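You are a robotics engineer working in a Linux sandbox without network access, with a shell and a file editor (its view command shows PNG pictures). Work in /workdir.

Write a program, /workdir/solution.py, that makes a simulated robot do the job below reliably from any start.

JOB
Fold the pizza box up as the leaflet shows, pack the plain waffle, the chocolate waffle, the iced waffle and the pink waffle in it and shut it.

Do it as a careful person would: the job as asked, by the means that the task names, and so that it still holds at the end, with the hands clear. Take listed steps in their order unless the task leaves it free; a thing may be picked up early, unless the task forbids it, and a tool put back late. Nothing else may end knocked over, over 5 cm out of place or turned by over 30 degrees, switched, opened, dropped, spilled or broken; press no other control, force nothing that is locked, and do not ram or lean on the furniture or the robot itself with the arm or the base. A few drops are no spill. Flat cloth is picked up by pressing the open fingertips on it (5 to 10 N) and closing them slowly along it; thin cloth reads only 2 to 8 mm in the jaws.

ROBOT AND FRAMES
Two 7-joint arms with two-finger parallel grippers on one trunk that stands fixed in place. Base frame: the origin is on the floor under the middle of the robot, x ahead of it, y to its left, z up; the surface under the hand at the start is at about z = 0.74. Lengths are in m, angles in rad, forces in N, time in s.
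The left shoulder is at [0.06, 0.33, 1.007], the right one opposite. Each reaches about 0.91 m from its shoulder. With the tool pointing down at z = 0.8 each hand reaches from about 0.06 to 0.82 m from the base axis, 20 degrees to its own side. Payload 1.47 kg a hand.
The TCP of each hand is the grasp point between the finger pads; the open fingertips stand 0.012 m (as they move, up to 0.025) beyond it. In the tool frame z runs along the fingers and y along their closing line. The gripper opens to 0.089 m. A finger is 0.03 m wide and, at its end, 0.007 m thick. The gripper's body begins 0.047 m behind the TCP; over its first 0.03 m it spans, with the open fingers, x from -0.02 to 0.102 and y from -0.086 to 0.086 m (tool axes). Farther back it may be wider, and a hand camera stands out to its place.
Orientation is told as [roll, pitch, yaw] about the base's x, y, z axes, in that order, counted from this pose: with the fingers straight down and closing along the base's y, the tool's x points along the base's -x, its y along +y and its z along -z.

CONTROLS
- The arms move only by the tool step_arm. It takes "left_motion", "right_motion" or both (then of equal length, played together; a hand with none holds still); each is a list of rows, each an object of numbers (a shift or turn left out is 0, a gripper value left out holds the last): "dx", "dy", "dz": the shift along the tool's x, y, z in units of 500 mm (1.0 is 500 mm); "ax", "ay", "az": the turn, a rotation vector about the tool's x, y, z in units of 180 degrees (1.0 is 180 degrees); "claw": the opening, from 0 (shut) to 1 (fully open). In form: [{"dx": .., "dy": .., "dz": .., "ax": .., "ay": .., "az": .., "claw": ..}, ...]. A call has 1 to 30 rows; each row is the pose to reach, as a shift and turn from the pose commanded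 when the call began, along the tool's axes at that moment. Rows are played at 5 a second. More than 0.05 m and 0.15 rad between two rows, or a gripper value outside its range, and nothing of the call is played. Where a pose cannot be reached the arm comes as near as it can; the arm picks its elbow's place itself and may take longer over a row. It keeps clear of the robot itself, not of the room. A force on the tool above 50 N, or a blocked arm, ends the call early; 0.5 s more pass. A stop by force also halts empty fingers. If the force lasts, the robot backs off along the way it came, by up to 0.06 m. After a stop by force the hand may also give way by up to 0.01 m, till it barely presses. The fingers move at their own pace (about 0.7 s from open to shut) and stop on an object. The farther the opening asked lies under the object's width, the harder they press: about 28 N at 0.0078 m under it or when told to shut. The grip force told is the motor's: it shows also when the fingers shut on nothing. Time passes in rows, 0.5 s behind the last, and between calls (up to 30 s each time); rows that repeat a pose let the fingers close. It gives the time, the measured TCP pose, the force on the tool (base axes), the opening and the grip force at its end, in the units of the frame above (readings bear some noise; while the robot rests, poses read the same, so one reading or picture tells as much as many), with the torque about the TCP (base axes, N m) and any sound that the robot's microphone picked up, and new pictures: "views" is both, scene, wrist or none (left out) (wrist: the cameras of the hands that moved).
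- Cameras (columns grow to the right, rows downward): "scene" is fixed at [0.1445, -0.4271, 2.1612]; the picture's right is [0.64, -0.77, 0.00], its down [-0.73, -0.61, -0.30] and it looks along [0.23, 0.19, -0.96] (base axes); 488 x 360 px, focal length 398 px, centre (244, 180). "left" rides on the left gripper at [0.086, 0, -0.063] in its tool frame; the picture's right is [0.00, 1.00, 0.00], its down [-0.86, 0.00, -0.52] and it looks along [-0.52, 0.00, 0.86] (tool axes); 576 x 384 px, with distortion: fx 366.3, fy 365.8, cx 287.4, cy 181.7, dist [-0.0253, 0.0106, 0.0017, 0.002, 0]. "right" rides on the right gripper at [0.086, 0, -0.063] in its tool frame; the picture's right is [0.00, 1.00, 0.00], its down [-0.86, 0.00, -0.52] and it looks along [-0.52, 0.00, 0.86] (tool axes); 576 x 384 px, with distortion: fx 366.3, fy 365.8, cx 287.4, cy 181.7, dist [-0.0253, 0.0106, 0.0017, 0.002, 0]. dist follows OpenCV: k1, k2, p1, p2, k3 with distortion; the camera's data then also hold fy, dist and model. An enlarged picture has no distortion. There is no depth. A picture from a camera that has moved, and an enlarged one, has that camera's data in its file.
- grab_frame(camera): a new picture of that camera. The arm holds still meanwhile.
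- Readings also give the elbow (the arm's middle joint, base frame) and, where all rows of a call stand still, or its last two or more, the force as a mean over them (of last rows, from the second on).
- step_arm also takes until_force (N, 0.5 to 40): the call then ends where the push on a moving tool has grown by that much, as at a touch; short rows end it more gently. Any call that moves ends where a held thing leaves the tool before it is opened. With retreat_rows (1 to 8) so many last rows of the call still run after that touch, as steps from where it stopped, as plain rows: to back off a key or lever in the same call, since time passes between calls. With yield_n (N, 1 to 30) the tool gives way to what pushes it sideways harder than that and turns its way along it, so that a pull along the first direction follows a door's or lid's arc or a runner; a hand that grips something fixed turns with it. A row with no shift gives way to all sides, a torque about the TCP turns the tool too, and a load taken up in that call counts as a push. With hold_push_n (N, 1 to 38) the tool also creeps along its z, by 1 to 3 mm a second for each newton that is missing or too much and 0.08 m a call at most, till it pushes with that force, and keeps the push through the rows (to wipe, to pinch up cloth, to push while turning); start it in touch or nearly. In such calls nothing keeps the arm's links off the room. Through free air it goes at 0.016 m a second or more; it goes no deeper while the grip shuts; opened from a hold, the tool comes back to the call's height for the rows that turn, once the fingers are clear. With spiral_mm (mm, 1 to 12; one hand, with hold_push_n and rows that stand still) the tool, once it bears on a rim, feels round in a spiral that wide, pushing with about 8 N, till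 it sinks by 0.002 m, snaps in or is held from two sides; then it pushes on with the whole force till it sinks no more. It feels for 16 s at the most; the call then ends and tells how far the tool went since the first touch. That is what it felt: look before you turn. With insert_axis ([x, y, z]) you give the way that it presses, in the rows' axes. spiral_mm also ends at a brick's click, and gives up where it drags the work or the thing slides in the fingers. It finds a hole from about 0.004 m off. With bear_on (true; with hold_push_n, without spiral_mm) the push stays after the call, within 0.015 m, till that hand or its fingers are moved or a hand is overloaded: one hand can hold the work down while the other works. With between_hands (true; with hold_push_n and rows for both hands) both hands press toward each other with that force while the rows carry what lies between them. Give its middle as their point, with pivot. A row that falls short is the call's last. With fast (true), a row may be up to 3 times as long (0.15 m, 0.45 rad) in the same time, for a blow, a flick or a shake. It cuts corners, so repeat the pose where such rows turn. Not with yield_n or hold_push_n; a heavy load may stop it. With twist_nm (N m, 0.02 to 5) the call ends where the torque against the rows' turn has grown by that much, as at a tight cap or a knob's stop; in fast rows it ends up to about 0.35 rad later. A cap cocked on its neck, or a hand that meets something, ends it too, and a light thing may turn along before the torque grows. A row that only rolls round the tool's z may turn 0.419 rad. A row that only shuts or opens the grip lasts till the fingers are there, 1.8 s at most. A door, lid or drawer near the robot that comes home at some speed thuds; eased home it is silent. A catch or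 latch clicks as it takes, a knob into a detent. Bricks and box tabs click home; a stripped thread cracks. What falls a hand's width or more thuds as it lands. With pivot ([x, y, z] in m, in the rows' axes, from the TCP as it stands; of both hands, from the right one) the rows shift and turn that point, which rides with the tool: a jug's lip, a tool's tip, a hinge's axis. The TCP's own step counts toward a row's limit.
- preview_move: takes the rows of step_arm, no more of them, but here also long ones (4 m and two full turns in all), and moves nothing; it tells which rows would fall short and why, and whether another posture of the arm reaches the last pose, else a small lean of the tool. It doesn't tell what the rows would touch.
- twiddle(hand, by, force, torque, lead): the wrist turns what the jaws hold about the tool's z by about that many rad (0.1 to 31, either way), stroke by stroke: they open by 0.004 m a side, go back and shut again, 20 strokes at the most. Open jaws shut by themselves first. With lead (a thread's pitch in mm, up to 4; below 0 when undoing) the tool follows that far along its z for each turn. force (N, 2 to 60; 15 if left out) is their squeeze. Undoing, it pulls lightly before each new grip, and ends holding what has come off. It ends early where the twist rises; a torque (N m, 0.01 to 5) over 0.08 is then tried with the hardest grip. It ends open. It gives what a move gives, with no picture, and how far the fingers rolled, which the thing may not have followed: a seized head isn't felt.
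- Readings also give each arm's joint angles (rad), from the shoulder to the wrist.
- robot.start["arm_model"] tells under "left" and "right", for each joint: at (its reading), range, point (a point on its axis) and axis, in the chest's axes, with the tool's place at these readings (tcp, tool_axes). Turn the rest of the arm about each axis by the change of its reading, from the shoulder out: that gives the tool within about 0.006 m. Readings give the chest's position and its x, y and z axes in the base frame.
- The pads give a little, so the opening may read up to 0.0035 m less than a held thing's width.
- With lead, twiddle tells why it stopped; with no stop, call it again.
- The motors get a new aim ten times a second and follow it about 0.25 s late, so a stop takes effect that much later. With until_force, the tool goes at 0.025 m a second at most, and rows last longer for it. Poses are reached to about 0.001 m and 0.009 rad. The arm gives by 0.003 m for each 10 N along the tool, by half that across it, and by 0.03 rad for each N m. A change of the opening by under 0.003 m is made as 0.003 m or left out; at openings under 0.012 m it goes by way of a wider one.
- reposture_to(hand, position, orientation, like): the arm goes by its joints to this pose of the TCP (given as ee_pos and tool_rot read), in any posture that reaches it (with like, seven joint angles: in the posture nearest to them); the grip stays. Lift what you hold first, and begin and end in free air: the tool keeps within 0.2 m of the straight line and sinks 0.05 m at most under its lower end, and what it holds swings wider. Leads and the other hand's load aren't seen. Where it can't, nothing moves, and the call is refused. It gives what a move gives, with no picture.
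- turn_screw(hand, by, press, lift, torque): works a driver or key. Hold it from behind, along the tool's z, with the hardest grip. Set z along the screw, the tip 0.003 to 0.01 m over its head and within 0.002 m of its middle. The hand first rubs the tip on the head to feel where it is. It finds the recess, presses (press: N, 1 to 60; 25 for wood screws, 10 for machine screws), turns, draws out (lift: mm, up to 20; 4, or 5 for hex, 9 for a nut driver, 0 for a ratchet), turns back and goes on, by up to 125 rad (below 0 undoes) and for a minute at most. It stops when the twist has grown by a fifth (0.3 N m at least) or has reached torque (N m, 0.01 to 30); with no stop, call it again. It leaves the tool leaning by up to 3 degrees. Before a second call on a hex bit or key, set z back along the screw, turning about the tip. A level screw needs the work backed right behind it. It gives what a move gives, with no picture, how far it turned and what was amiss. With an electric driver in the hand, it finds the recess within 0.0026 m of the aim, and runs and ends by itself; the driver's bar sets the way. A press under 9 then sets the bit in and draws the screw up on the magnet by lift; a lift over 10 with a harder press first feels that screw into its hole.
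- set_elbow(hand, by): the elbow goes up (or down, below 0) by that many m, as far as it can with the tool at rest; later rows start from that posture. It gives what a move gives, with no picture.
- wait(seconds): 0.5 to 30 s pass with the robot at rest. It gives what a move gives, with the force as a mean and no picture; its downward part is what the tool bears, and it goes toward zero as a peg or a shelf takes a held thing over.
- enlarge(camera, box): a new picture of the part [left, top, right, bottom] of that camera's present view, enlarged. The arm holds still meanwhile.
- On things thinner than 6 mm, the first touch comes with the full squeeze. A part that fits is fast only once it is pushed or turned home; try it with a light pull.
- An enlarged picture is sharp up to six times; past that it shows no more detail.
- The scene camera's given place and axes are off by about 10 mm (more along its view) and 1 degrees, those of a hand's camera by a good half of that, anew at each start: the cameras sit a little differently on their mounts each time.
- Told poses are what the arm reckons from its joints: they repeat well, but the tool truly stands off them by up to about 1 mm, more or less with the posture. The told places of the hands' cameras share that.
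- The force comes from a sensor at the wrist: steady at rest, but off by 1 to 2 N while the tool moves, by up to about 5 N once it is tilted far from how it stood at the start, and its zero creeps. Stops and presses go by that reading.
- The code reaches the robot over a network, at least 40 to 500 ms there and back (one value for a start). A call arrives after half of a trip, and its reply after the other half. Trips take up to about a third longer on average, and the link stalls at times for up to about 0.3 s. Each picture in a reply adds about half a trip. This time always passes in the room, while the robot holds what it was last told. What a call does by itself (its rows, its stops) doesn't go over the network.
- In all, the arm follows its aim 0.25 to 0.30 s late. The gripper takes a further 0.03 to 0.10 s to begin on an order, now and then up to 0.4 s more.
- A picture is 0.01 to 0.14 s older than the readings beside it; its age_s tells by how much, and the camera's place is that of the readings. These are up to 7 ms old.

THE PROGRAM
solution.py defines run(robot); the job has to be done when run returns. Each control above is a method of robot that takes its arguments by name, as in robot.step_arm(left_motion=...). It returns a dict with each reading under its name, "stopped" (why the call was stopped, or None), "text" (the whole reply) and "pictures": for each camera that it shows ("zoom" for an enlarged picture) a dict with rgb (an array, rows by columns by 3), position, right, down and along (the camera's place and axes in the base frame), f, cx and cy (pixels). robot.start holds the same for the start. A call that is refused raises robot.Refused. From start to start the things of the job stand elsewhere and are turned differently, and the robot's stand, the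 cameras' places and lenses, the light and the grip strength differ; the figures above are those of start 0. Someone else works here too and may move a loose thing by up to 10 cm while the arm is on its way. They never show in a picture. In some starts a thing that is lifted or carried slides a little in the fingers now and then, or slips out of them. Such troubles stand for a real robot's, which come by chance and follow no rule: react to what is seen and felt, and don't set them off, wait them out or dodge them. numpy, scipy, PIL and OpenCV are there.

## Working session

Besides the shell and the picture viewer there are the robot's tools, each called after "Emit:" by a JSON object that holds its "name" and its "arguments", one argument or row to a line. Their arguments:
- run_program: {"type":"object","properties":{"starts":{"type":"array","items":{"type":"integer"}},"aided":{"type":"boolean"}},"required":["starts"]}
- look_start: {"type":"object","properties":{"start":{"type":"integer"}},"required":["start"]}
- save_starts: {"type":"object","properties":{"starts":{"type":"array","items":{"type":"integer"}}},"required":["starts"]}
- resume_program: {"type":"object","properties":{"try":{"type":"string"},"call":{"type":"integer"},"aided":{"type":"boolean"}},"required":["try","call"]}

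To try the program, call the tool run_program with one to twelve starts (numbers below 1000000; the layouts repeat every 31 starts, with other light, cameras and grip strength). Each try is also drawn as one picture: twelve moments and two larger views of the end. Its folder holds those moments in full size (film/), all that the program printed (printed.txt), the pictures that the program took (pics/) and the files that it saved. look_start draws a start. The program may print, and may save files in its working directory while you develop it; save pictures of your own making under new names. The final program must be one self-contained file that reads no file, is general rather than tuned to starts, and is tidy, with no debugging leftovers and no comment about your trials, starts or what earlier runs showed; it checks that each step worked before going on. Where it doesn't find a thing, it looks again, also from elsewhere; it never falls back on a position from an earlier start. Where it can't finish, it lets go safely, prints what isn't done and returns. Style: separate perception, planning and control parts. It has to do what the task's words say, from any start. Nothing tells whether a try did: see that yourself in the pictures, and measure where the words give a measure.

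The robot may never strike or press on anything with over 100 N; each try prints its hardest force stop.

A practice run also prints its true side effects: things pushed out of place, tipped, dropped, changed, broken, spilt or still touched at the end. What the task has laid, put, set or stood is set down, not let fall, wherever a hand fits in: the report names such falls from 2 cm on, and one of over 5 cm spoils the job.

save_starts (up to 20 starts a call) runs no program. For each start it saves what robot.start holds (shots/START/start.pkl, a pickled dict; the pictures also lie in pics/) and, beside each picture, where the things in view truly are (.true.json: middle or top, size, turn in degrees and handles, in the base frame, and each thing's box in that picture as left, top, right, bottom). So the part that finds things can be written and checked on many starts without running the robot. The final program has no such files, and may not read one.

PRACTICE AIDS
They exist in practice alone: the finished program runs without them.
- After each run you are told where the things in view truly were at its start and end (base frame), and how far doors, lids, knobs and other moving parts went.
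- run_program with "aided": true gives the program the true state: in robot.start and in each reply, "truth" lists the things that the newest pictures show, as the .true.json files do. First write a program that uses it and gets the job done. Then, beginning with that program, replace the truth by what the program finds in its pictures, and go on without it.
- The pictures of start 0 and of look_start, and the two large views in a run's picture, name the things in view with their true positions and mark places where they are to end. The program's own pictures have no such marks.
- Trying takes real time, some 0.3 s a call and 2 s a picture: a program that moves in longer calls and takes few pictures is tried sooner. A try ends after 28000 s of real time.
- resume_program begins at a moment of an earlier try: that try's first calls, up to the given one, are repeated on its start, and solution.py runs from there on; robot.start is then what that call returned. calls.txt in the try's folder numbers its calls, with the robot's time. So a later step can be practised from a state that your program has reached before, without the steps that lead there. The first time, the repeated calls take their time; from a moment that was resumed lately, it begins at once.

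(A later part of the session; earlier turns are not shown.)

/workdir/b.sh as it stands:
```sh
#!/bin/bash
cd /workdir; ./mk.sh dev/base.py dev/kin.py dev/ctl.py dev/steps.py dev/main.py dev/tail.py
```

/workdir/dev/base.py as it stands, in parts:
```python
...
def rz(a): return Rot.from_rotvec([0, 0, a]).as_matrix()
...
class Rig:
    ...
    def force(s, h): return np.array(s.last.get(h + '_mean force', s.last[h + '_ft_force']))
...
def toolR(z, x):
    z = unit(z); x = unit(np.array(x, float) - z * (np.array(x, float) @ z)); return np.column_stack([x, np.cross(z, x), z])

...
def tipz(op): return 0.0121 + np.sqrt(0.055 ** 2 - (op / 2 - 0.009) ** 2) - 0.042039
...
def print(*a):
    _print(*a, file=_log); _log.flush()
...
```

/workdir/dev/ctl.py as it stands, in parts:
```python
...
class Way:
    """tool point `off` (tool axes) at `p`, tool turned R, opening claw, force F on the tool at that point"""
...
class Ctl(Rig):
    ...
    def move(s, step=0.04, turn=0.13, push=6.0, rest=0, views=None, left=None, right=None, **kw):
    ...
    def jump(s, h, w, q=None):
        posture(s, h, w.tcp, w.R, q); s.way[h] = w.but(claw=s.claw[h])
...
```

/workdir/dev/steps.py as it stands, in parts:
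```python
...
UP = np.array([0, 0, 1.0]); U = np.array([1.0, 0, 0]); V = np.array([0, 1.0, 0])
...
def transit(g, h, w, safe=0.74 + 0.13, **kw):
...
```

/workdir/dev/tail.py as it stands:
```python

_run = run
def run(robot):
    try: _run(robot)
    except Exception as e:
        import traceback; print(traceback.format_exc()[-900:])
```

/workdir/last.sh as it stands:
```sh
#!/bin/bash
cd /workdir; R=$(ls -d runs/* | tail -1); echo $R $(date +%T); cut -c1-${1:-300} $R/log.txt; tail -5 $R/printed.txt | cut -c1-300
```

Emit:
{"name": "resume_program", "arguments": {
  "try": "059_start21",
  "call": 246,
  "aided": true
}}

```text
start 21: the program ran to its end; ended at 572 s after 36 calls; force stops 0; side effects: none; picture: runs/060_start21/film.png
truly, at the start (base frame, m): pizza box middle [0.503, -0.113, 0.741], turned 180.0 degrees; plain waffle middle [0.554, 0.261, 0.757], turned 6.0 degrees; pizza box inside top [0.503, -0.115, 0.743], turned 180.0 degrees; chocolate waffle middle [0.466, 0.256, 0.757], turned 1.0 degrees; iced waffle middle [0.547, 0.386, 0.757], turned -1.0 degrees; pink waffle middle [0.459, 0.381, 0.757], turned 5.0 degrees; pizza box right front ear middle [0.378, 0.02, 0.741], turned to -0.0 degrees (shut 90.0, open 0.0); waffle board middle [0.506, 0.321, 0.744], turned 3.0 degrees; pizza box right side middle [0.378, -0.113, 0.741], turned to 0.0 degrees (shut 90.0, open 0.0); pizza box front wall middle [0.503, 0.018, 0.741], turned to -0.0 degrees (shut 90.0, open 0.0); pizza box wall top middle [0.503, 0.045, 0.741], turned to 0.0 degrees (shut 90.0, open 0.0); pizza box inner wall middle [0.503, 0.072, 0.741], turned to 0.0 degrees (shut 90.0, open 0.0); pizza box right back ear middle [0.378, -0.243, 0.741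], turned to 0.0 degrees (shut 90.0, open 0.0); pizza box back wall middle [0.503, -0.244, 0.741], turned to -0.0 degrees (shut 90.0, open 0.0); pizza box left front ear middle [0.629, 0.02, 0.741], turned to -0.0 degrees (shut 90.0, open 0.0); pizza box left side middle [0.629, -0.113, 0.741], turned to 0.0 degrees (shut 90.0, open 0.0)
truly, at the end (base frame, m): pizza box middle [0.504, 0.001, 0.741], turned -179.0 degrees; plain waffle middle [0.554, 0.261, 0.757], turned 6.0 degrees; pizza box inside top [0.504, -0.001, 0.743], turned -179.0 degrees; chocolate waffle middle [0.466, 0.256, 0.757], turned 1.0 degrees; iced waffle middle [0.547, 0.386, 0.757], turned -1.0 degrees; pink waffle middle [0.459, 0.381, 0.757], turned 5.0 degrees; pizza box wall top middle [0.502, 0.104, 0.789], turned to 94.7 degrees (shut 90.0, open 0.0); pizza box inner wall middle [0.502, 0.1, 0.765], turned to 84.4 degrees (shut 90.0, open 0.0); pizza box lid flap middle [0.502, 0.096, 0.764], turned to 85.5 degrees (shut 90.0, open 0.0); pizza box front wall middle [0.502, 0.107, 0.766], turned to 89.4 degrees (shut 90.0, open 0.0); pizza box lid middle [0.504, -0.006, 0.786], turned to 94.2 degrees (shut 90.0, open 0.0); pizza box back wall middle [0.506, -0.107, 0.766], turned to 87.5 degrees (shut 90.0, open 0.0); pizza box right side middle [0.402, -0.001, 0.766], turned to 89.9 degrees (shut 90.0, open 0.0); pizza box left side middle [0.605, 0.002, 0.766], turned to 89.9 degrees (shut 90.0, open 0.0); waffle board middle [0.506, 0.321, 0.744], turned 3.0 degrees; pizza box leaflet middle [0.93, -0.082, 0.873], turned -81.0 degrees
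truly, parts that move: pizza box right front ear turns from 90 (shut) to 0 (open) degrees: -0 at the start, -0 to -0 on the way, -0 at the end; pizza box right side turns from 90 (shut) to 0 (open) degrees: 0 at the start, 0 to 89.9 on the way, 89.9 at the end; pizza box front wall turns from 90 (shut) to 0 (open) degrees: -0 at the start, -0 to 89.4 on the way, 89.4 at the end; pizza box wall top turns from 90 (shut) to 0 (open) degrees: 0 at the start, 0 to 94.7 on the way, 94.7 at the end; pizza box inner wall turns from 90 (shut) to 0 (open) degrees: 0 at the start, 0 to 84.4 on the way, 84.4 at the end; pizza box right back ear turns from 90 (shut) to 0 (open) degrees: 0 at the start, 0 to 90.4 on the way, 89.4 at the end; pizza box back wall turns from 90 (shut) to 0 (open) degrees: -0 at the start, -0 to 90.5 on the way, 87.5 at the end; pizza box left front ear turns from 90 (shut) to 0 (open) degrees: -0 at the start, -0 to -0 on the way, -0 at the end
```

```bash
cd /workdir; ./last.sh 200 | sed 's/LS=90 //; s/RS=90 //; s/WT=95 IW=84//; s/LB=91 //; s/RB=90 //; s/FW=89 //'
```

```text
runs/060_start21 00:33:40
CALL 0
down t=507.9 [ -0.9 121.8  89.7] [-0.1 -0.3  0. ]  BW=90 LID=74 LW=96 RW=95 FL=57 ([1.0, 7.0, 1.0], -360, 0)
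push t=510.1 [ -0.4 106.   81.6] [0.2 1.2 0.7]  BW=90 LID=75 LW=96 RW=95 FL=60 ([1.0, -2.0, 2.0], -360, 0)
push t=512.0 [-0.6 95.8 79.7] [-0.1  4.1  1.1]  BW=89 LID=77 LW=96 RW=95 FL=82 ([1.0, -1.0, 1.0], -360, 0)
push t=513.8 [-0.8 89.9 78.1] [1.  6.5 2. ]  BW=88 LID=78 LW=96 RW=95 FL=98 ([1.0, -1.0, 1.0], -360, 0)
  note: ['stopped in row 3 (left hand): the held thing left the tool; the commanded pose is now the measured one']
in t=517.2 [-0.  91.7 67.5] [0.4 5.4 0.9]  BW=87 LID=82 LW=96 RW=95 FL=101 ([2.0, 2.0, 1.0], -360, 0)
  note: ['stopped in row 3 (left hand): the held thing left the tool; the commanded pose is now the measured one']
in t=520.6 [ 0.  92.5 57.7] [0.8 5.6 1.1] LB=89 RB=89  BW=87 LID=85 LW=96 RW=95 FL=99 ([2.0, 1.0, 1.0], -360, 0)
  note: ['stopped in row 5 (left hand): the held thing left the tool; the commanded pose is now the measured one']
let t=525.0 [  0.2 105.9  59. ] [ 0.2 -0.3  0.1]  BW=87 LID=85 FL=90 ([2.0, 6.0, 1.0], -360, 0)
turn t=527.2 [-0.2 52.  73.3] [ 0.5 -0.  -0.2]  BW=87 LID=85 FL=90 ([2.0, 8.0, 1.0], -360, 0)
press t=529.3 [-0.3 53.2 61.7] [ 0.2 -0.5  1.6]  BW=87 LID=89 FL=89 ([2.0, 9.0, 1.0], -360, 0)
press t=531.5 [-0.8 53.5 49.4] [-0.  -0.2  0.3]  BW=87 LID=93 FL=86 ([2.0, 9.0, 1.0], -360, 0)
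press t=533.1 [-0.6 53.6 46.7] [ 0.2 -0.2  0.5]  BW=88 LID=94 FL=86 ([2.0, 9.0, 1.0], -360, 0)
off t=536.3 [ -0.4  53.8 147.9] [ 0.4 -0.3 -0.2]  BW=88 LID=94 FL=86 ([2.0, 9.0, 1.0], -360, 0)
waited t=549.3  BW=88 LID=94 FL=86 ([2.0, 9.0, 1.0], -360, 0)
waited t=560.5  BW=88 LID=94 FL=86 ([2.0, 9.0, 1.0], -360, 0)
waited t=571.7  BW=88 LID=94 FL=86 ([2.0, 9.0, 1.0], -360, 0)
```

```bash
cd /workdir; python3 - <<'EOF'
import json,glob,numpy as np
for s in range(31):
    T={}
    for f in glob.glob(f'shots/{s}/pics/*.true.json'):
        d=json.load(open(f)); d=d if isinstance(d,list) else d.get('things',d)
        for t in d: T[t['name']]=t
    w=T.get('waffle board'); o=[]
    for n in ('plain','chocolate','iced','pink'):
        t=T.get(n+' waffle')
        if t:
            d=np.array(t['centre'][:2])-[0.06,0.33]; b=np.degrees(np.arctan2(d[1],d[0]))
            rel=''
            if w:
                a=np.radians(w['yaw']); e=np.array(t['centre'][:2])-w['centre'][:2]; rel=(round(1000*(e[0]*np.cos(a)+e[1]*np.sin(a))),round(1000*(-e[0]*np.sin(a)+e[1]*np.cos(a))),round((t['yaw']-w['yaw']+90)%180-90))
            o.append(f"{np.hypot(*d):.2f}/{(t['yaw']-b+90)%180-90:.0f} {rel} {t['size'] if t['size']!=[0.052,0.078,0.019] else ''}")
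    print(s,' | '.join(o))
EOF
cat > dev/main.py <<'EOF'

def run(robot):
    g = Ctl(robot); h = 'left'
    T = {t['name']: t for t in robot.start['truth']}
    for n, steps in (('plain', (60, 57, 54, 51)), ('chocolate', (62, 56, 53, 50)), ('iced', (61, 55, 52, 49)), ('pink', (60, 54, 51, 48))):
        t = T[n + ' waffle']; R = rz(t['yaw'] * D) @ toolR(-UP, V); p = np.array([*t['centre'][:2], 0.751])
        W = lambda w, dz=0: Way(p + UP * dz, R, [0, 0, tipz(0.052)], w / 88.8)
        if n == 'plain': g.jump(h, W(66, 0.1))
        transit(g, h, W(66, 0.03)); g.move(left=W(66), step=0.01)
        for w in steps:
            r = g.move(left=W(w), rest=2); print(n, w, r['left_opening'], r['left_grasp_force'], g.force(h))
        r = g.move(left=W(w, 0.03), step=0.005, rest=3); r = g.last = robot.wait(seconds=2); print(' lifted', r['left_opening'], r['left_grasp_force'], r['left_ft_force'])
        r = robot.grab_frame(camera='left'); print([(x['centre'], x['tilt']) for x in r['truth'] if x['name'] == n + ' waffle'])
        g.move(left=[W(w), W(64), W(64), W(64, 0.05)], step=0.005)
        r = g.last = robot.wait(seconds=2); print(' empty', r['left_ft_force'])
    print(r['text'])
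EOF
./b.sh
```

```text
0 0.58/-11 (44, -63, 3)  | 0.66/-14 (-44, -62, -2)  | 0.56/-5 (44, 62, -4)  | 0.65/1 (-44, 63, 2) 
1 0.58/57 (44, -62, 3)  | 0.53/59 (-44, -62, -2)  | 0.49/41 (44, 62, -4)  | 0.43/55 (-44, 62, 2) 
2 0.60/-84   | 0.61/-81   | 0.48/89   | 0.49/-74  
3 0.68/60 (44, -63, 3)  | 0.64/61 (-44, -63, -2)  | 0.58/46 (44, 62, -4)  | 0.53/59 (-44, 63, 2) 
4 0.50/78 (44, -62, 3)  | 0.53/63 (-44, -62, -2)  | 0.62/74 (44, 63, -4)  | 0.64/72 (-44, 63, 2) 
5 0.80/32   | 0.73/30   | 0.75/17   | 0.67/25  
6 0.60/-26 (44, -62, 3)  | 0.52/-36 (-44, -62, -2)  | 0.67/-42 (44, 63, -4)  | 0.60/-42 (-44, 63, 2) 
7 0.60/73 (44, -62, 3)  | 0.58/77 (-43, -63, -2)  | 0.49/62 (44, 63, -4)  | 0.46/78 (-44, 62, 2) 
8 0.53/-65 (44, -63, 3)  | 0.50/-79 (-44, -62, -2)  | 0.65/-76 (44, 62, -4)  | 0.63/-78 (-44, 63, 2) 
9 0.85/6 (44, -63, 3)  | 0.76/2 (-44, -62, -2)  | 0.85/-9 (45, 63, -4)  | 0.76/-4 (-43, 63, 2) 
10 0.53/-25 (44, -62, 3)  | 0.60/-26 (-44, -62, -2)  | 0.48/-19 (44, 63, -4)  | 0.56/-10 (-43, 63, 2) 
11 0.63/73 (45, -62, 3)  | 0.61/76 (-44, -63, -2)  | 0.51/62 (45, 62, -4)  | 0.48/77 (-44, 63, 2) 
12 0.40/18 (44, -64, 3)  | 0.49/10 (-45, -63, -2)  | 0.45/27 (45, 62, -4)  | 0.53/28 (-43, 62, 2) 
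13 0.78/9   | 0.69/5   | 0.78/-7   | 0.69/-2  
14 0.56/-38   | 0.50/-50   | 0.65/-53   | 0.59/-54  
15 0.67/-78 (44, -63, 3)  | 0.69/-76 (-44, -62, -2)  | 0.54/-83 (44, 62, -4)  | 0.57/-68 (-44, 63, 2) 
16 0.72/88 (43, -62, 3)  | 0.72/90 (-44, -62, -2)  | 0.60/79 (45, 63, -4)  | 0.60/-86 (-44, 63, 2) 
17 0.56/-59 (44, -62, 3)  | 0.52/-73 (-44, -62, -2)  | 0.67/-71 (44, 63, -4)  | 0.64/-72 (-45, 63, 2) 
18 0.59/37 (44, -63, 3)  | 0.52/37 (-44, -63, -2)  | 0.53/19 (44, 62, -4)  | 0.45/29 (-45, 62, 2) 
19 0.61/26 (44, -63, 3)  | 0.69/18 (-44, -63, -2)  | 0.66/29 (44, 62, -4)  | 0.74/31 (-44, 63, 2) 
20 0.64/-42 (45, -62, 3)  | 0.70/-42 (-43, -63, -2)  | 0.56/-40 (44, 63, -4)  | 0.63/-29 (-44, 63, 2) 
21 0.50/14 (45, -62, 3)  | 0.41/11 (-43, -63, -2)  | 0.49/-8 (44, 63, -4)  | 0.40/-2 (-44, 62, 2) 
22 0.68/72 (44, -62, 3)  | 0.65/74 (-43, -63, -2)  | 0.56/60 (44, 62, -4)  | 0.53/75 (-44, 62, 2) 
23 0.39/1 (44, -63, 3)  | 0.48/-4 (-44, -63, -2)  | 0.41/12 (44, 62, -4)  | 0.49/15 (-43, 62, 2) 
24 0.60/84 (44, -62, 3)  | 0.59/88 (-44, -63, -2)  | 0.48/75 (43, 63, -4)  | 0.47/-88 (-45, 63, 2) 
25 0.55/-19 (43, -63, 3)  | 0.63/-21 (-45, -62, -2)  | 0.51/-13 (44, 62, -4)  | 0.60/-6 (-44, 62, 2) 
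26 0.53/18 (44, -62, 3)  | 0.45/16 (-44, -63, -2)  | 0.52/-3 (43, 63, -4)  | 0.43/3 (-44, 63, 2) 
27 0.51/-51 (44, -62, 3)  | 0.57/-49 (-43, -63, -2)  | 0.42/-48 (44, 63, -4)  | 0.48/-35 (-44, 63, 2) 
28 0.62/-66 (43, -63, 3)  | 0.59/-79 (-45, -63, -2)  | 0.73/-76 (44, 62, -4)  | 0.71/-77 (-44, 62, 2) 
29 0.76/-77   | 0.78/-76   | 0.64/-83   | 0.66/-69  
30 0.69/-83   | 0.70/-81   | 0.56/-90   | 0.57/-75  
```

Emit:
{"name": "run_program", "arguments": {
  "starts": [21],
  "aided": true
}}

```text
start 21: the program ran to its end; ended at 100 s after 47 calls; force stops 0; side effects: none; picture: runs/061_start21/film.png
truly, at the start (base frame, m): pizza box middle [0.503, -0.113, 0.741], turned 180.0 degrees; plain waffle middle [0.554, 0.261, 0.757], turned 6.0 degrees; pizza box inside top [0.503, -0.115, 0.743], turned 180.0 degrees; chocolate waffle middle [0.466, 0.256, 0.757], turned 1.0 degrees; iced waffle middle [0.547, 0.386, 0.757], turned -1.0 degrees; pink waffle middle [0.459, 0.381, 0.757], turned 5.0 degrees; pizza box right front ear middle [0.378, 0.02, 0.741], turned to -0.0 degrees (shut 90.0, open 0.0); waffle board middle [0.506, 0.321, 0.744], turned 3.0 degrees; pizza box right side middle [0.378, -0.113, 0.741], turned to 0.0 degrees (shut 90.0, open 0.0); pizza box front wall middle [0.503, 0.018, 0.741], turned to -0.0 degrees (shut 90.0, open 0.0); pizza box wall top middle [0.503, 0.045, 0.741], turned to 0.0 degrees (shut 90.0, open 0.0); pizza box inner wall middle [0.503, 0.072, 0.741], turned to 0.0 degrees (shut 90.0, open 0.0); pizza box right back ear middle [0.378, -0.243, 0.741], turned to 0.0 degrees (shut 90.0, open 0.0); pizza box back wall middle [0.503, -0.244, 0.741], turned to -0.0 degrees (shut 90.0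, open 0.0); pizza box left front ear middle [0.629, 0.02, 0.741], turned to -0.0 degrees (shut 90.0, open 0.0); pizza box left side middle [0.629, -0.113, 0.741], turned to 0.0 degrees (shut 90.0, open 0.0)
truly, at the end (base frame, m): pizza box middle [0.503, -0.113, 0.741], turned 180.0 degrees; plain waffle middle [0.554, 0.26, 0.757], turned 6.0 degrees; pizza box inside top [0.503, -0.115, 0.743], turned 180.0 degrees; chocolate waffle middle [0.466, 0.256, 0.757], turned 1.0 degrees; iced waffle middle [0.546, 0.385, 0.757], turned -1.0 degrees; pink waffle middle [0.459, 0.381, 0.757], turned 5.0 degrees; waffle board middle [0.506, 0.321, 0.744], turned 3.0 degrees; pizza box inner wall middle [0.503, 0.072, 0.741], turned to 0.0 degrees (shut 90.0, open 0.0); pizza box right front ear middle [0.378, 0.02, 0.741], turned to -0.0 degrees (shut 90.0, open 0.0); pizza box right side middle [0.378, -0.113, 0.741], turned to 0.0 degrees (shut 90.0, open 0.0); pizza box front wall middle [0.503, 0.018, 0.741], turned to -0.0 degrees (shut 90.0, open 0.0); pizza box wall top middle [0.503, 0.045, 0.741], turned to 0.0 degrees (shut 90.0, open 0.0); pizza box right back ear middle [0.378, -0.243, 0.741], turned to 0.0 degrees (shut 90.0, open 0.0); pizza box back wall middle [0.503, -0.244, 0.741], turned to -0.0 degrees (shut 90.0, open 0.0); pizza box left front ear middle [0.629, 0.02, 0.741], turned to -0.0 degrees (shut 90.0, open 0.0); pizza box left side middle [0.629, -0.113, 0.741], turned to 0.0 degrees (shut 90.0, open 0.0)
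truly, parts that move: pizza box right front ear turns from 90 (shut) to 0 (open) degrees: -0 at the start, -0 to -0 on the way, -0 at the end; pizza box right side turns from 90 (shut) to 0 (open) degrees: 0 at the start, 0 to 0 on the way, 0 at the end; pizza box front wall turns from 90 (shut) to 0 (open) degrees: -0 at the start, -0 to -0 on the way, -0 at the end; pizza box wall top turns from 90 (shut) to 0 (open) degrees: 0 at the start, 0 to 0 on the way, 0 at the end; pizza box inner wall turns from 90 (shut) to 0 (open) degrees: 0 at the start, 0 to 0 on the way, 0 at the end; pizza box right back ear turns from 90 (shut) to 0 (open) degrees: 0 at the start, 0 to 0 on the way, 0 at the end; pizza box back wall turns from 90 (shut) to 0 (open) degrees: -0 at the start, -0 to -0 on the way, -0 at the end; pizza box left front ear turns from 90 (shut) to 0 (open) degrees: -0 at the start, -0 to -0 on the way, -0 at the end
```

```bash
cd /workdir; ./last.sh 200
```

```text
runs/061_start21 00:35:58
  posture left [ 0.3  0.2 -0.2  2.1  0.   0.9  1.8] [0.314, 0.211, -0.185, 2.068, 0.051, 0.867, 1.782] None
plain 60 0.06 0.0 [ 0.4 -0.2  0.3]
plain 57 0.0566 0.1 [ 0.4 -0.2  0.2]
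plain 54 0.054 0.0 [ 0.4 -0.2  0.2]
plain 51 0.0513 0.6 [ 0.4 -0.2  0.3]
 lifted 0.0513 0.9 [0.0, 0.1, -0.2]
[([0.554, 0.26, 0.787], 0)]
 empty [0.0, 0.0, -0.5]
chocolate 62 0.0623 0.0 [-0.1 -0.2 -0.2]
chocolate 56 0.0562 0.1 [-0.1 -0.2 -0.2]
chocolate 53 0.0532 0.0 [-0.1 -0.2 -0.2]
  note: ['stopped in row 3 (left hand): the held thing left the tool; the commanded pose is now the measured one']
chocolate 50 0.0505 1.0 [-0.3 -0.3 -0.2]
 lifted 0.0505 0.9 [0.1, -0.1, -0.9]
[([0.466, 0.256, 0.787], 0)]
 empty [0.2, 0.4, -0.6]
iced 61 0.0612 0.0 [-0.   0.2  0.3]
iced 55 0.0551 0.0 [-0.   0.2  0.3]
iced 52 0.0524 0.1 [-0.   0.2  0.3]
  note: ['stopped in row 3 (left hand): the held thing left the tool; the commanded pose is now the measured one']
iced 49 0.049 1.2 [-0.1  0.1  0.4]
 lifted 0.049 1.3 [0.3, 0.1, -0.2]
[([0.547, 0.385, 0.787], 0)]
 empty [0.0, 0.2, 0.0]
pink 60 0.06 0.0 [ 0.   0.3 -0.2]
pink 54 0.054 0.0 [ 0.   0.2 -0.2]
pink 51 0.0517 0.8 [ 0.   0.3 -0.1]
pink 48 0.0479 2.2 [-0.   0.3  0.6]
 lifted 0.0479 1.8 [0.4, 0.5, -0.1]
[([0.459, 0.381, 0.787], 0)]
 empty [0.0, -0.1, -0.3]
time_s: 100.0
left_ee_pos: [0.4587, 0.3809, 0.8232]
left_tool_rot: [0.0, 0.002, -1.484]
left_ft_force: [0.0, -0.1, -0.3]
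left_mean force: [0.07, -0.05, -0.22]
left_ft_torque: [0.02, 0.01, 0.0]
left_opening: 0.0638
left_grasp_force: 0.1
left_joint angles: [0.171, 0.024, -0.297, 2.478, 0.009, 0.641, 1.525]
left_elbow: [0.1189, 0.3351, 1.2991]
right_ee_pos: [0.3889, -0.046, 1.0578]
right_tool_rot: [0.0, 0.0, -0.002]
right_ft_force: [0.2, 0.2, 0.1]
right_mean force: [0.22, 0.15, -0.03]
right_ft_torque: [-0.03, 0.03, 0.01]
right_opening: 0.0889
right_grasp_force: 0.0
right_joint angles: [0.642, -0.154, 0.065, 1.946, 0.01, 1.347, -2.436]
right_elbow: [0.0641, -0.3229, 1.305]
chest position: [0.0, -0.0001, 1.0071]
chest axes: [[1.0, 0.0, 0.0], [0.0, 1.0, 0.0], [0.0, 0.0, 1.0]]
```

```bash
cd /workdir && ls && wc -l dev/*.py && cat b.sh && cat dev/base.py dev/kin.py
```

```text
__pycache__
b.sh
dev
last.sh
mk.sh
pics
runs
shots
solution.py
start0
tmp
  113 dev/base.py
   59 dev/ctl.py
   27 dev/e1.py
   18 dev/e10.py
   18 dev/e2.py
   23 dev/e3.py
   19 dev/e4.py
   30 dev/e5.py
   29 dev/e6.py
   29 dev/e7.py
   14 dev/e8.py
   25 dev/e9.py
   53 dev/kin.py
   16 dev/main.py
  274 dev/steps.py
    6 dev/tail.py
  753 total
#!/bin/bash
cd /workdir; ./mk.sh dev/base.py dev/kin.py dev/ctl.py dev/steps.py dev/main.py dev/tail.py
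import json
import numpy as np
from scipy.spatial.transform import Rotation as Rot

R0 = np.diag([-1.0, 1.0, -1.0])
def rx(a): return Rot.from_rotvec([a, 0, 0]).as_matrix()
def ry(a): return Rot.from_rotvec([0, a, 0]).as_matrix()
def rz(a): return Rot.from_rotvec([0, 0, a]).as_matrix()
def rvec(R): return Rot.from_matrix(R).as_rotvec()
def rmat(v): return Rot.from_rotvec(v).as_matrix()
def unit(v):
    v = np.asarray(v, float); return v / np.linalg.norm(v)
def rpy_to_R(r): return rz(r[2]) @ ry(r[1]) @ rx(r[0]) @ R0
def R_to_rpy(R): return Rot.from_matrix(R @ R0).as_euler('xyz')
D = np.pi / 180

class Rig:
    def __init__(s, robot):
        s.robot = robot; s.last = robot.start; s.cmd = {}; s.claw = {}; s.n = 0
        for h in ('left', 'right'):
            s.cmd[h] = s.pose(h); s.claw[h] = min(1, s.last[h + '_opening'] / 0.0887)
    def pose(s, h): return np.array(s.last[h + '_ee_pos']), rpy_to_R(s.last[h + '_tool_rot'])
    def force(s, h): return np.array(s.last.get(h + '_mean force', s.last[h + '_ft_force']))
    def path(s, h, wps, step=0.04, turn=0.13):
        p, R = s.cmd[h]; c = s.claw[h]; out = []
        for w in wps:
            q = p if w[0] is None else np.array(w[0], float); S = R if w[1] is None else w[1]
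            d = w[2] if len(w) > 2 and w[2] is not None else c
            v = rvec(R.T @ S)
            n = max(1, int(np.ceil(max(np.linalg.norm(q - p) / step, np.linalg.norm(v) / turn) - 1e-6)))
            for k in range(1, n + 1):
                t = k / n; out.append((p + (q - p) * t, R @ rmat(v * t), c + (d - c) * t))
            p, R, c = q, S, d
        return out
    def rows(s, h, poses):
        p, R = s.cmd[h]; out = []
        for q, S, c in poses:
            d = R.T @ (q - p) / 0.5; a = rvec(R.T @ S) / np.pi
            out.append(dict(dx=d[0], dy=d[1], dz=d[2], ax=a[0], ay=a[1], az=a[2], claw=float(np.clip(c, 0, 1))))
        return [{k: float(v) for k, v in r.items()} for r in out]
    def play(s, plans, views=None, **kw):
        n = max(len(v) for v in plans.values())
        plans = {h: v + [v[-1]] * (n - len(v)) for h, v in plans.items()}
        for i in range(0, n, 30):
            args = {h + '_motion': s.rows(h, v[i:i + 30]) for h, v in plans.items()}
            if views and i + 30 >= n: args['views'] = views
            r = s.last = s.robot.step_arm(**args, **kw); s.n += 1
            for h, v in plans.items():
                e = v[i:i + 30][-1]; s.claw[h] = e[2]
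                s.cmd[h] = s.pose(h) if r['stopped'] else (e[0], e[1])
            notes = [l for l in r['text'].split('\n') if not l.startswith(('time_s', 'left_', 'right_', 'chest', 'left joints', 'right joints'))]
            notes = [l for l in notes if 'changed by as much as was asked' not in l and not l.startswith('stops so far')]
            if notes: print('  note:', notes)
            for h in plans:
                if any(l.startswith(h + ' hand out of reach') for l in notes): s.cmd[h] = s.pose(h)
            if r['stopped']: break
        return r
    def go(s, step=0.04, turn=0.13, views=None, left=None, right=None, **kw):
        plans = {h: s.path(h, w, step, turn) for h, w in (('left', left), ('right', right)) if w}
        return s.play(plans, views, **kw)
    def show(s, tag=''):
        t = f'[{s.n}] {tag} t={s.last["time_s"]}'
        for h in ('left', 'right'):
            p, R = s.pose(h)
            t += f' | {h[0]} p={(p-[0,0,.74])*1000} e={(p-s.cmd[h][0])*1000} F={s.force(h)} o={s.last[h+"_opening"]}'
        print(t)
    def zoom(s, cam, pt, half):
        """enlarge round the base-frame point, half = half height in px"""
        if cam == 'scene': c = s.robot.start['pictures']['scene'] if 'scene' in s.robot.start.get('pictures', {}) else s.scene; W, H = 488, 360
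        else:
            p, R = s.pose(cam); W, H = 576, 384
            c = dict(position=p + R @ [0.086, 0, -0.063], right=R @ [0, 1, 0], down=R @ [-.856, 0, -.517], along=R @ [-.517, 0, .856], f=366, cx=287, cy=182)
        d = np.array(pt) - c['position']; z = d @ c['along']
        x = c['cx'] + c['f'] * (d @ c['right']) / z; y = c['cy'] + c['f'] * (d @ c['down']) / z
        hw = half * W / H
        x = np.clip(x, hw, W - hw); y = np.clip(y, half, H - half)
        r = s.robot.enlarge(camera=cam, box=[int(x - hw), int(y - half), int(x + hw), int(y + half)]); s.n += 1
        return r
def box_frame(truth):
    b = [t for t in truth if t['name'] == 'pizza box'][0]
    return np.array([b['centre'][0], b['centre'][1], 0.74]), rz((b['yaw'] - 180) * D)
def toolR(z, x):
    z = unit(z); x = unit(np.array(x, float) - z * (np.array(x, float) @ z)); return np.column_stack([x, np.cross(z, x), z])

TIP = 0.025
def angles(r):
    return {t['name'][10:]: t['now'] for t in r.get('truth', []) if 'now' in t}
def boxpose(r):
    return [(t['centre'], t['yaw'], t['tilt']) for t in r.get('truth', []) if t['name'] == 'pizza box']
def tipz(op): return 0.0121 + np.sqrt(0.055 ** 2 - (op / 2 - 0.009) ** 2) - 0.042039
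def pad(pt, R, side, op=0.0889):
    """TCP that puts the tip edge of the pad of the finger on tool-y side `side` at pt"""
    return np.array(pt) - R @ [0, side * op / 2, tipz(op)]
_log = open('log.txt', 'w')
_print = print
def print(*a):
    _print(*a, file=_log); _log.flush()
np.set_printoptions(precision=1, suppress=True, linewidth=200)
def corner(R, side, op=0.0889):
    """lowest corner of that pad's face, in tool axes"""
    return np.array([-0.015 * np.sign(R[2, 0]), side * op / 2, tipz(op) - 0.0015])
def corner(R, side, op=0.0889):
    s = -np.sign(R[2, 0]) if abs(R[2, 0]) > 0.02 else 0
    return np.array([0.0155 * s, side * op / 2, tipz(op) + 0.0003])
import pickle
_rec = []
_play = Rig.play
def _play2(s, plans, views=None, **kw):
    r = _play(s, plans, views, **kw)
    _rec.append({h: dict(q=r[h + '_joint angles'], cmd=s.cmd[h], pose=s.pose(h), F=s.force(h), T=r[h + '_ft_torque']) for h in ('left', 'right')})
    pickle.dump(_rec, open('rec.pkl', 'wb'))
    return r
Rig.play = _play2

class Chain:
    def __init__(s, start, hand):
        m = start['arm_model'][hand]
        A = np.array(start['chest axes']).T; c = np.array(start['chest position'])
        s.q0 = np.array(m['at']); s.lo, s.hi = np.array(m['range']).T
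        s.pt = np.array(m['point']) @ A.T + c
        s.ax = np.array([unit(a) for a in m['axis']]) @ A.T
        s.tcp = A @ m['tcp'] + c
        s.R = Rot.from_matrix(A @ np.array(m['tool_axes']).T).as_matrix()
        s.K = np.array([[[0, -a[2], a[1]], [a[2], 0, -a[0]], [-a[1], a[0], 0]] for a in s.ax]); s.K2 = s.K @ s.K
        s.side = 1 if hand == 'left' else -1
    def fk(s, q):
        d = q - s.q0
        Rs = np.eye(3) + np.sin(d)[:, None, None] * s.K + (1 - np.cos(d))[:, None, None] * s.K2
        R = np.eye(3); t = np.zeros(3); P = np.empty((7, 3)); A = np.empty((7, 3))
        for i in range(7):
            P[i] = R @ s.pt[i] + t; A[i] = R @ s.ax[i]
            R = R @ Rs[i]; t = P[i] - R @ s.pt[i]
        return R @ s.tcp + t, R @ s.R, P, A
    def ik(s, p, R, q, rest=None, iters=60, gain=0.2):
        q = np.array(q, float)
        for k in range(iters):
            x, S, P, A = s.fk(q)
            e = np.r_[p - x, 0.3 * rvec(R @ S.T)]
            J = np.vstack([np.cross(A, x - P).T, 0.3 * A.T])
            Ji = J.T @ np.linalg.inv(J @ J.T + 1e-4 * np.eye(6))
            dq = Ji @ e
            if rest is not None and k < iters - 8: dq += (np.eye(7) - Ji @ J) @ (rest - q) * gain
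            m = np.abs(dq).max()
            if m > 0.3: dq *= 0.3 / m
            q = np.clip(q + dq, s.lo + 0.02, s.hi - 0.02)
            if m < 1e-4: break
        return q, np.linalg.norm(e)

REST = np.array([0.5, 0.0, 0.0, 1.5, 0.0, 1.3, 0.0])
def solve(ch, p, R, q=None):
    best = None
    for q7 in (-2, 0, 2):
        for q1, q3 in ((0.5, 0), (0.0, 0.6)):
            seed = np.array([q1, 0.2, q3, 1.4, 0, 1.2, q7])
            rest = seed.copy(); rest[6] = 0
            qq, e = ch.ik(p, R, seed, None)
            cost = e * 1000 + abs(qq[2]) * 0.3 + abs(qq[4]) * 0.3 + max(0, abs(qq[6]) - 2.5) * 3
            if best is None or cost < best[0]: best = (cost, qq, e)
    return best[1], best[2]
def posture(g, h, p, R, q=None):
    if not hasattr(g, 'chain'): g.chain = {k: Chain(g.robot.start, k) for k in ('left', 'right')}
    if q is None: q, e = solve(g.chain[h], p, R)
    r = g.last = g.robot.reposture_to(hand=h, position=[float(x) for x in p], orientation=[float(x) for x in R_to_rpy(R)], like=[float(x) for x in q]); g.n += 1
    g.cmd[h] = (np.array(p), R)
    print('  posture', h, np.round(q, 2), r[h + '_joint angles'], r['stopped'])
    return r
```

```bash
cd /workdir && cat dev/ctl.py dev/main.py dev/tail.py
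```

```text
JOINT_GIVE = np.array([1.0, 0.86, 1.09, 1.29, 1.7, 1.2, 1.2]) * 1e-3
ZERO = np.zeros(3)
class Stop(Exception): pass
class Way:
    """tool point `off` (tool axes) at `p`, tool turned R, opening claw, force F on the tool at that point"""
    def __init__(s, p, R, off=ZERO, claw=0.0, F=ZERO):
        s.p, s.R, s.off, s.claw, s.F = np.array(p, float), R, np.array(off, float), claw, np.array(F, float)
    def but(s, **kw):
        d = dict(p=s.p, R=s.R, off=s.off, claw=s.claw, F=s.F); d.update(kw); return Way(**d)
    def up(s, dz): return s.but(p=s.p + [0, 0, dz], F=ZERO)
    def about(s, off): return s.but(p=s.p + s.R @ (np.array(off) - s.off), off=off)
    @property
    def tcp(s): return s.p - s.R @ s.off
def blend(a, b, t):
    a = a.about(b.off)
    return Way(a.p + (b.p - a.p) * t, a.R @ rmat(rvec(a.R.T @ b.R) * t), b.off, a.claw + (b.claw - a.claw) * t, a.F + (b.F - a.F) * t)
class Ctl(Rig):
    def __init__(s, robot):
        super().__init__(robot)
        s.chain = {k: Chain(robot.start, k) for k in ('left', 'right')}
        s.way = {h: Way(*s.cmd[h], claw=s.claw[h]) for h in s.cmd}
    def joints(s, h): return np.array(s.last[h + '_joint angles'])
    def command(s, h, w):
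        p = w.tcp
        if not w.F.any(): return p, w.R, w.claw
        q, _ = s.chain[h].ik(p, w.R, s.joints(h), iters=6)
        x, _, P, A = s.chain[h].fk(q)
        J = np.vstack([np.cross(A, x - P).T, A.T]); T = np.cross(w.R @ w.off, w.F)
        e = J @ (JOINT_GIVE * (J.T @ np.r_[w.F, T]))
        z = w.R[:, 2]
        e[:3] += 2e-4 * w.F + 1e-4 * z * (z @ w.F); e[3:] += 0.029 * T
        return p - e[:3], rmat(-e[3:]) @ w.R, w.claw
    def move(s, step=0.04, turn=0.13, push=6.0, rest=0, views=None, left=None, right=None, **kw):
        ways = {h: (w if isinstance(w, list) else [w]) for h, w in (('left', left), ('right', right)) if w is not None}
        n = max(map(len, ways.values())); plans = {h: [] for h in ways}
        for i in range(n):
            legs = {h: (s.way[h], w[min(i, len(w) - 1)]) for h, w in ways.items()}
            m = max(max(np.linalg.norm(b.tcp - a.tcp) / step, np.linalg.norm(rvec(a.R.T @ b.R)) / turn, np.linalg.norm(b.F - a.F) / push) for a, b in legs.values())
            m = max(1, int(np.ceil(m - 1e-6)))
            for h, (a, b) in legs.items():
                plans[h] += [s.command(h, blend(a, b, (k + 1) / m)) for k in range(m)]; s.way[h] = b
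        for h in plans: plans[h] += [plans[h][-1]] * rest
        r = s.play(plans, views, **kw)
        while r['stopped'] and 'left the tool' in r['text']:
            for h in s.way: s.cmd[h] = s.pose(h)
            r = s.play({h: s.path(h, [v[-1]], step) + [v[-1]] for h, v in plans.items()})
        if (r['stopped'] and not kw) or 'out of reach' in r['text']: raise Stop()
        if r['stopped']:
            for h in s.way: s.cmd[h] = s.pose(h); s.way[h] = Way(*s.cmd[h], claw=s.claw[h])
        return r
    def point(s, h, off=None):
        p, R = s.pose(h); return p + R @ (s.way[h].off if off is None else off)
    def jump(s, h, w, q=None):
        posture(s, h, w.tcp, w.R, q); s.way[h] = w.but(claw=s.claw[h])
def low(R, op=0.0):
    """lowest corner/edge of the closed fingertip in tool axes"""
    sx = -np.sign(R[2, 0]) * (abs(R[2, 0]) > 0.02); sy = -np.sign(R[2, 1]) * (abs(R[2, 1]) > 0.02)
    return np.array([0.0155 * sx, 0.007 * sy, 0.0253])

def run(robot):
    g = Ctl(robot); h = 'left'
    T = {t['name']: t for t in robot.start['truth']}
    for n, steps in (('plain', (60, 57, 54, 51)), ('chocolate', (62, 56, 53, 50)), ('iced', (61, 55, 52, 49)), ('pink', (60, 54, 51, 48))):
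        t = T[n + ' waffle']; R = rz(t['yaw'] * D) @ toolR(-UP, V); p = np.array([*t['centre'][:2], 0.751])
        W = lambda w, dz=0: Way(p + UP * dz, R, [0, 0, tipz(0.052)], w / 88.8)
        if n == 'plain': g.jump(h, W(66, 0.1))
        transit(g, h, W(66, 0.03)); g.move(left=W(66), step=0.01)
        for w in steps:
            r = g.move(left=W(w), rest=2); print(n, w, r['left_opening'], r['left_grasp_force'], g.force(h))
        r = g.move(left=W(w, 0.03), step=0.005, rest=3); r = g.last = robot.wait(seconds=2); print(' lifted', r['left_opening'], r['left_grasp_force'], r['left_ft_force'])
        r = robot.grab_frame(camera='left'); print([(x['centre'], x['tilt']) for x in r['truth'] if x['name'] == n + ' waffle'])
        g.move(left=[W(w), W(64), W(64), W(64, 0.05)], step=0.005)
        r = g.last = robot.wait(seconds=2); print(' empty', r['left_ft_force'])
    print(r['text'])

_run = run
def run(robot):
    try: _run(robot)
    except Exception as e:
        import traceback; print(traceback.format_exc()[-900:])
```

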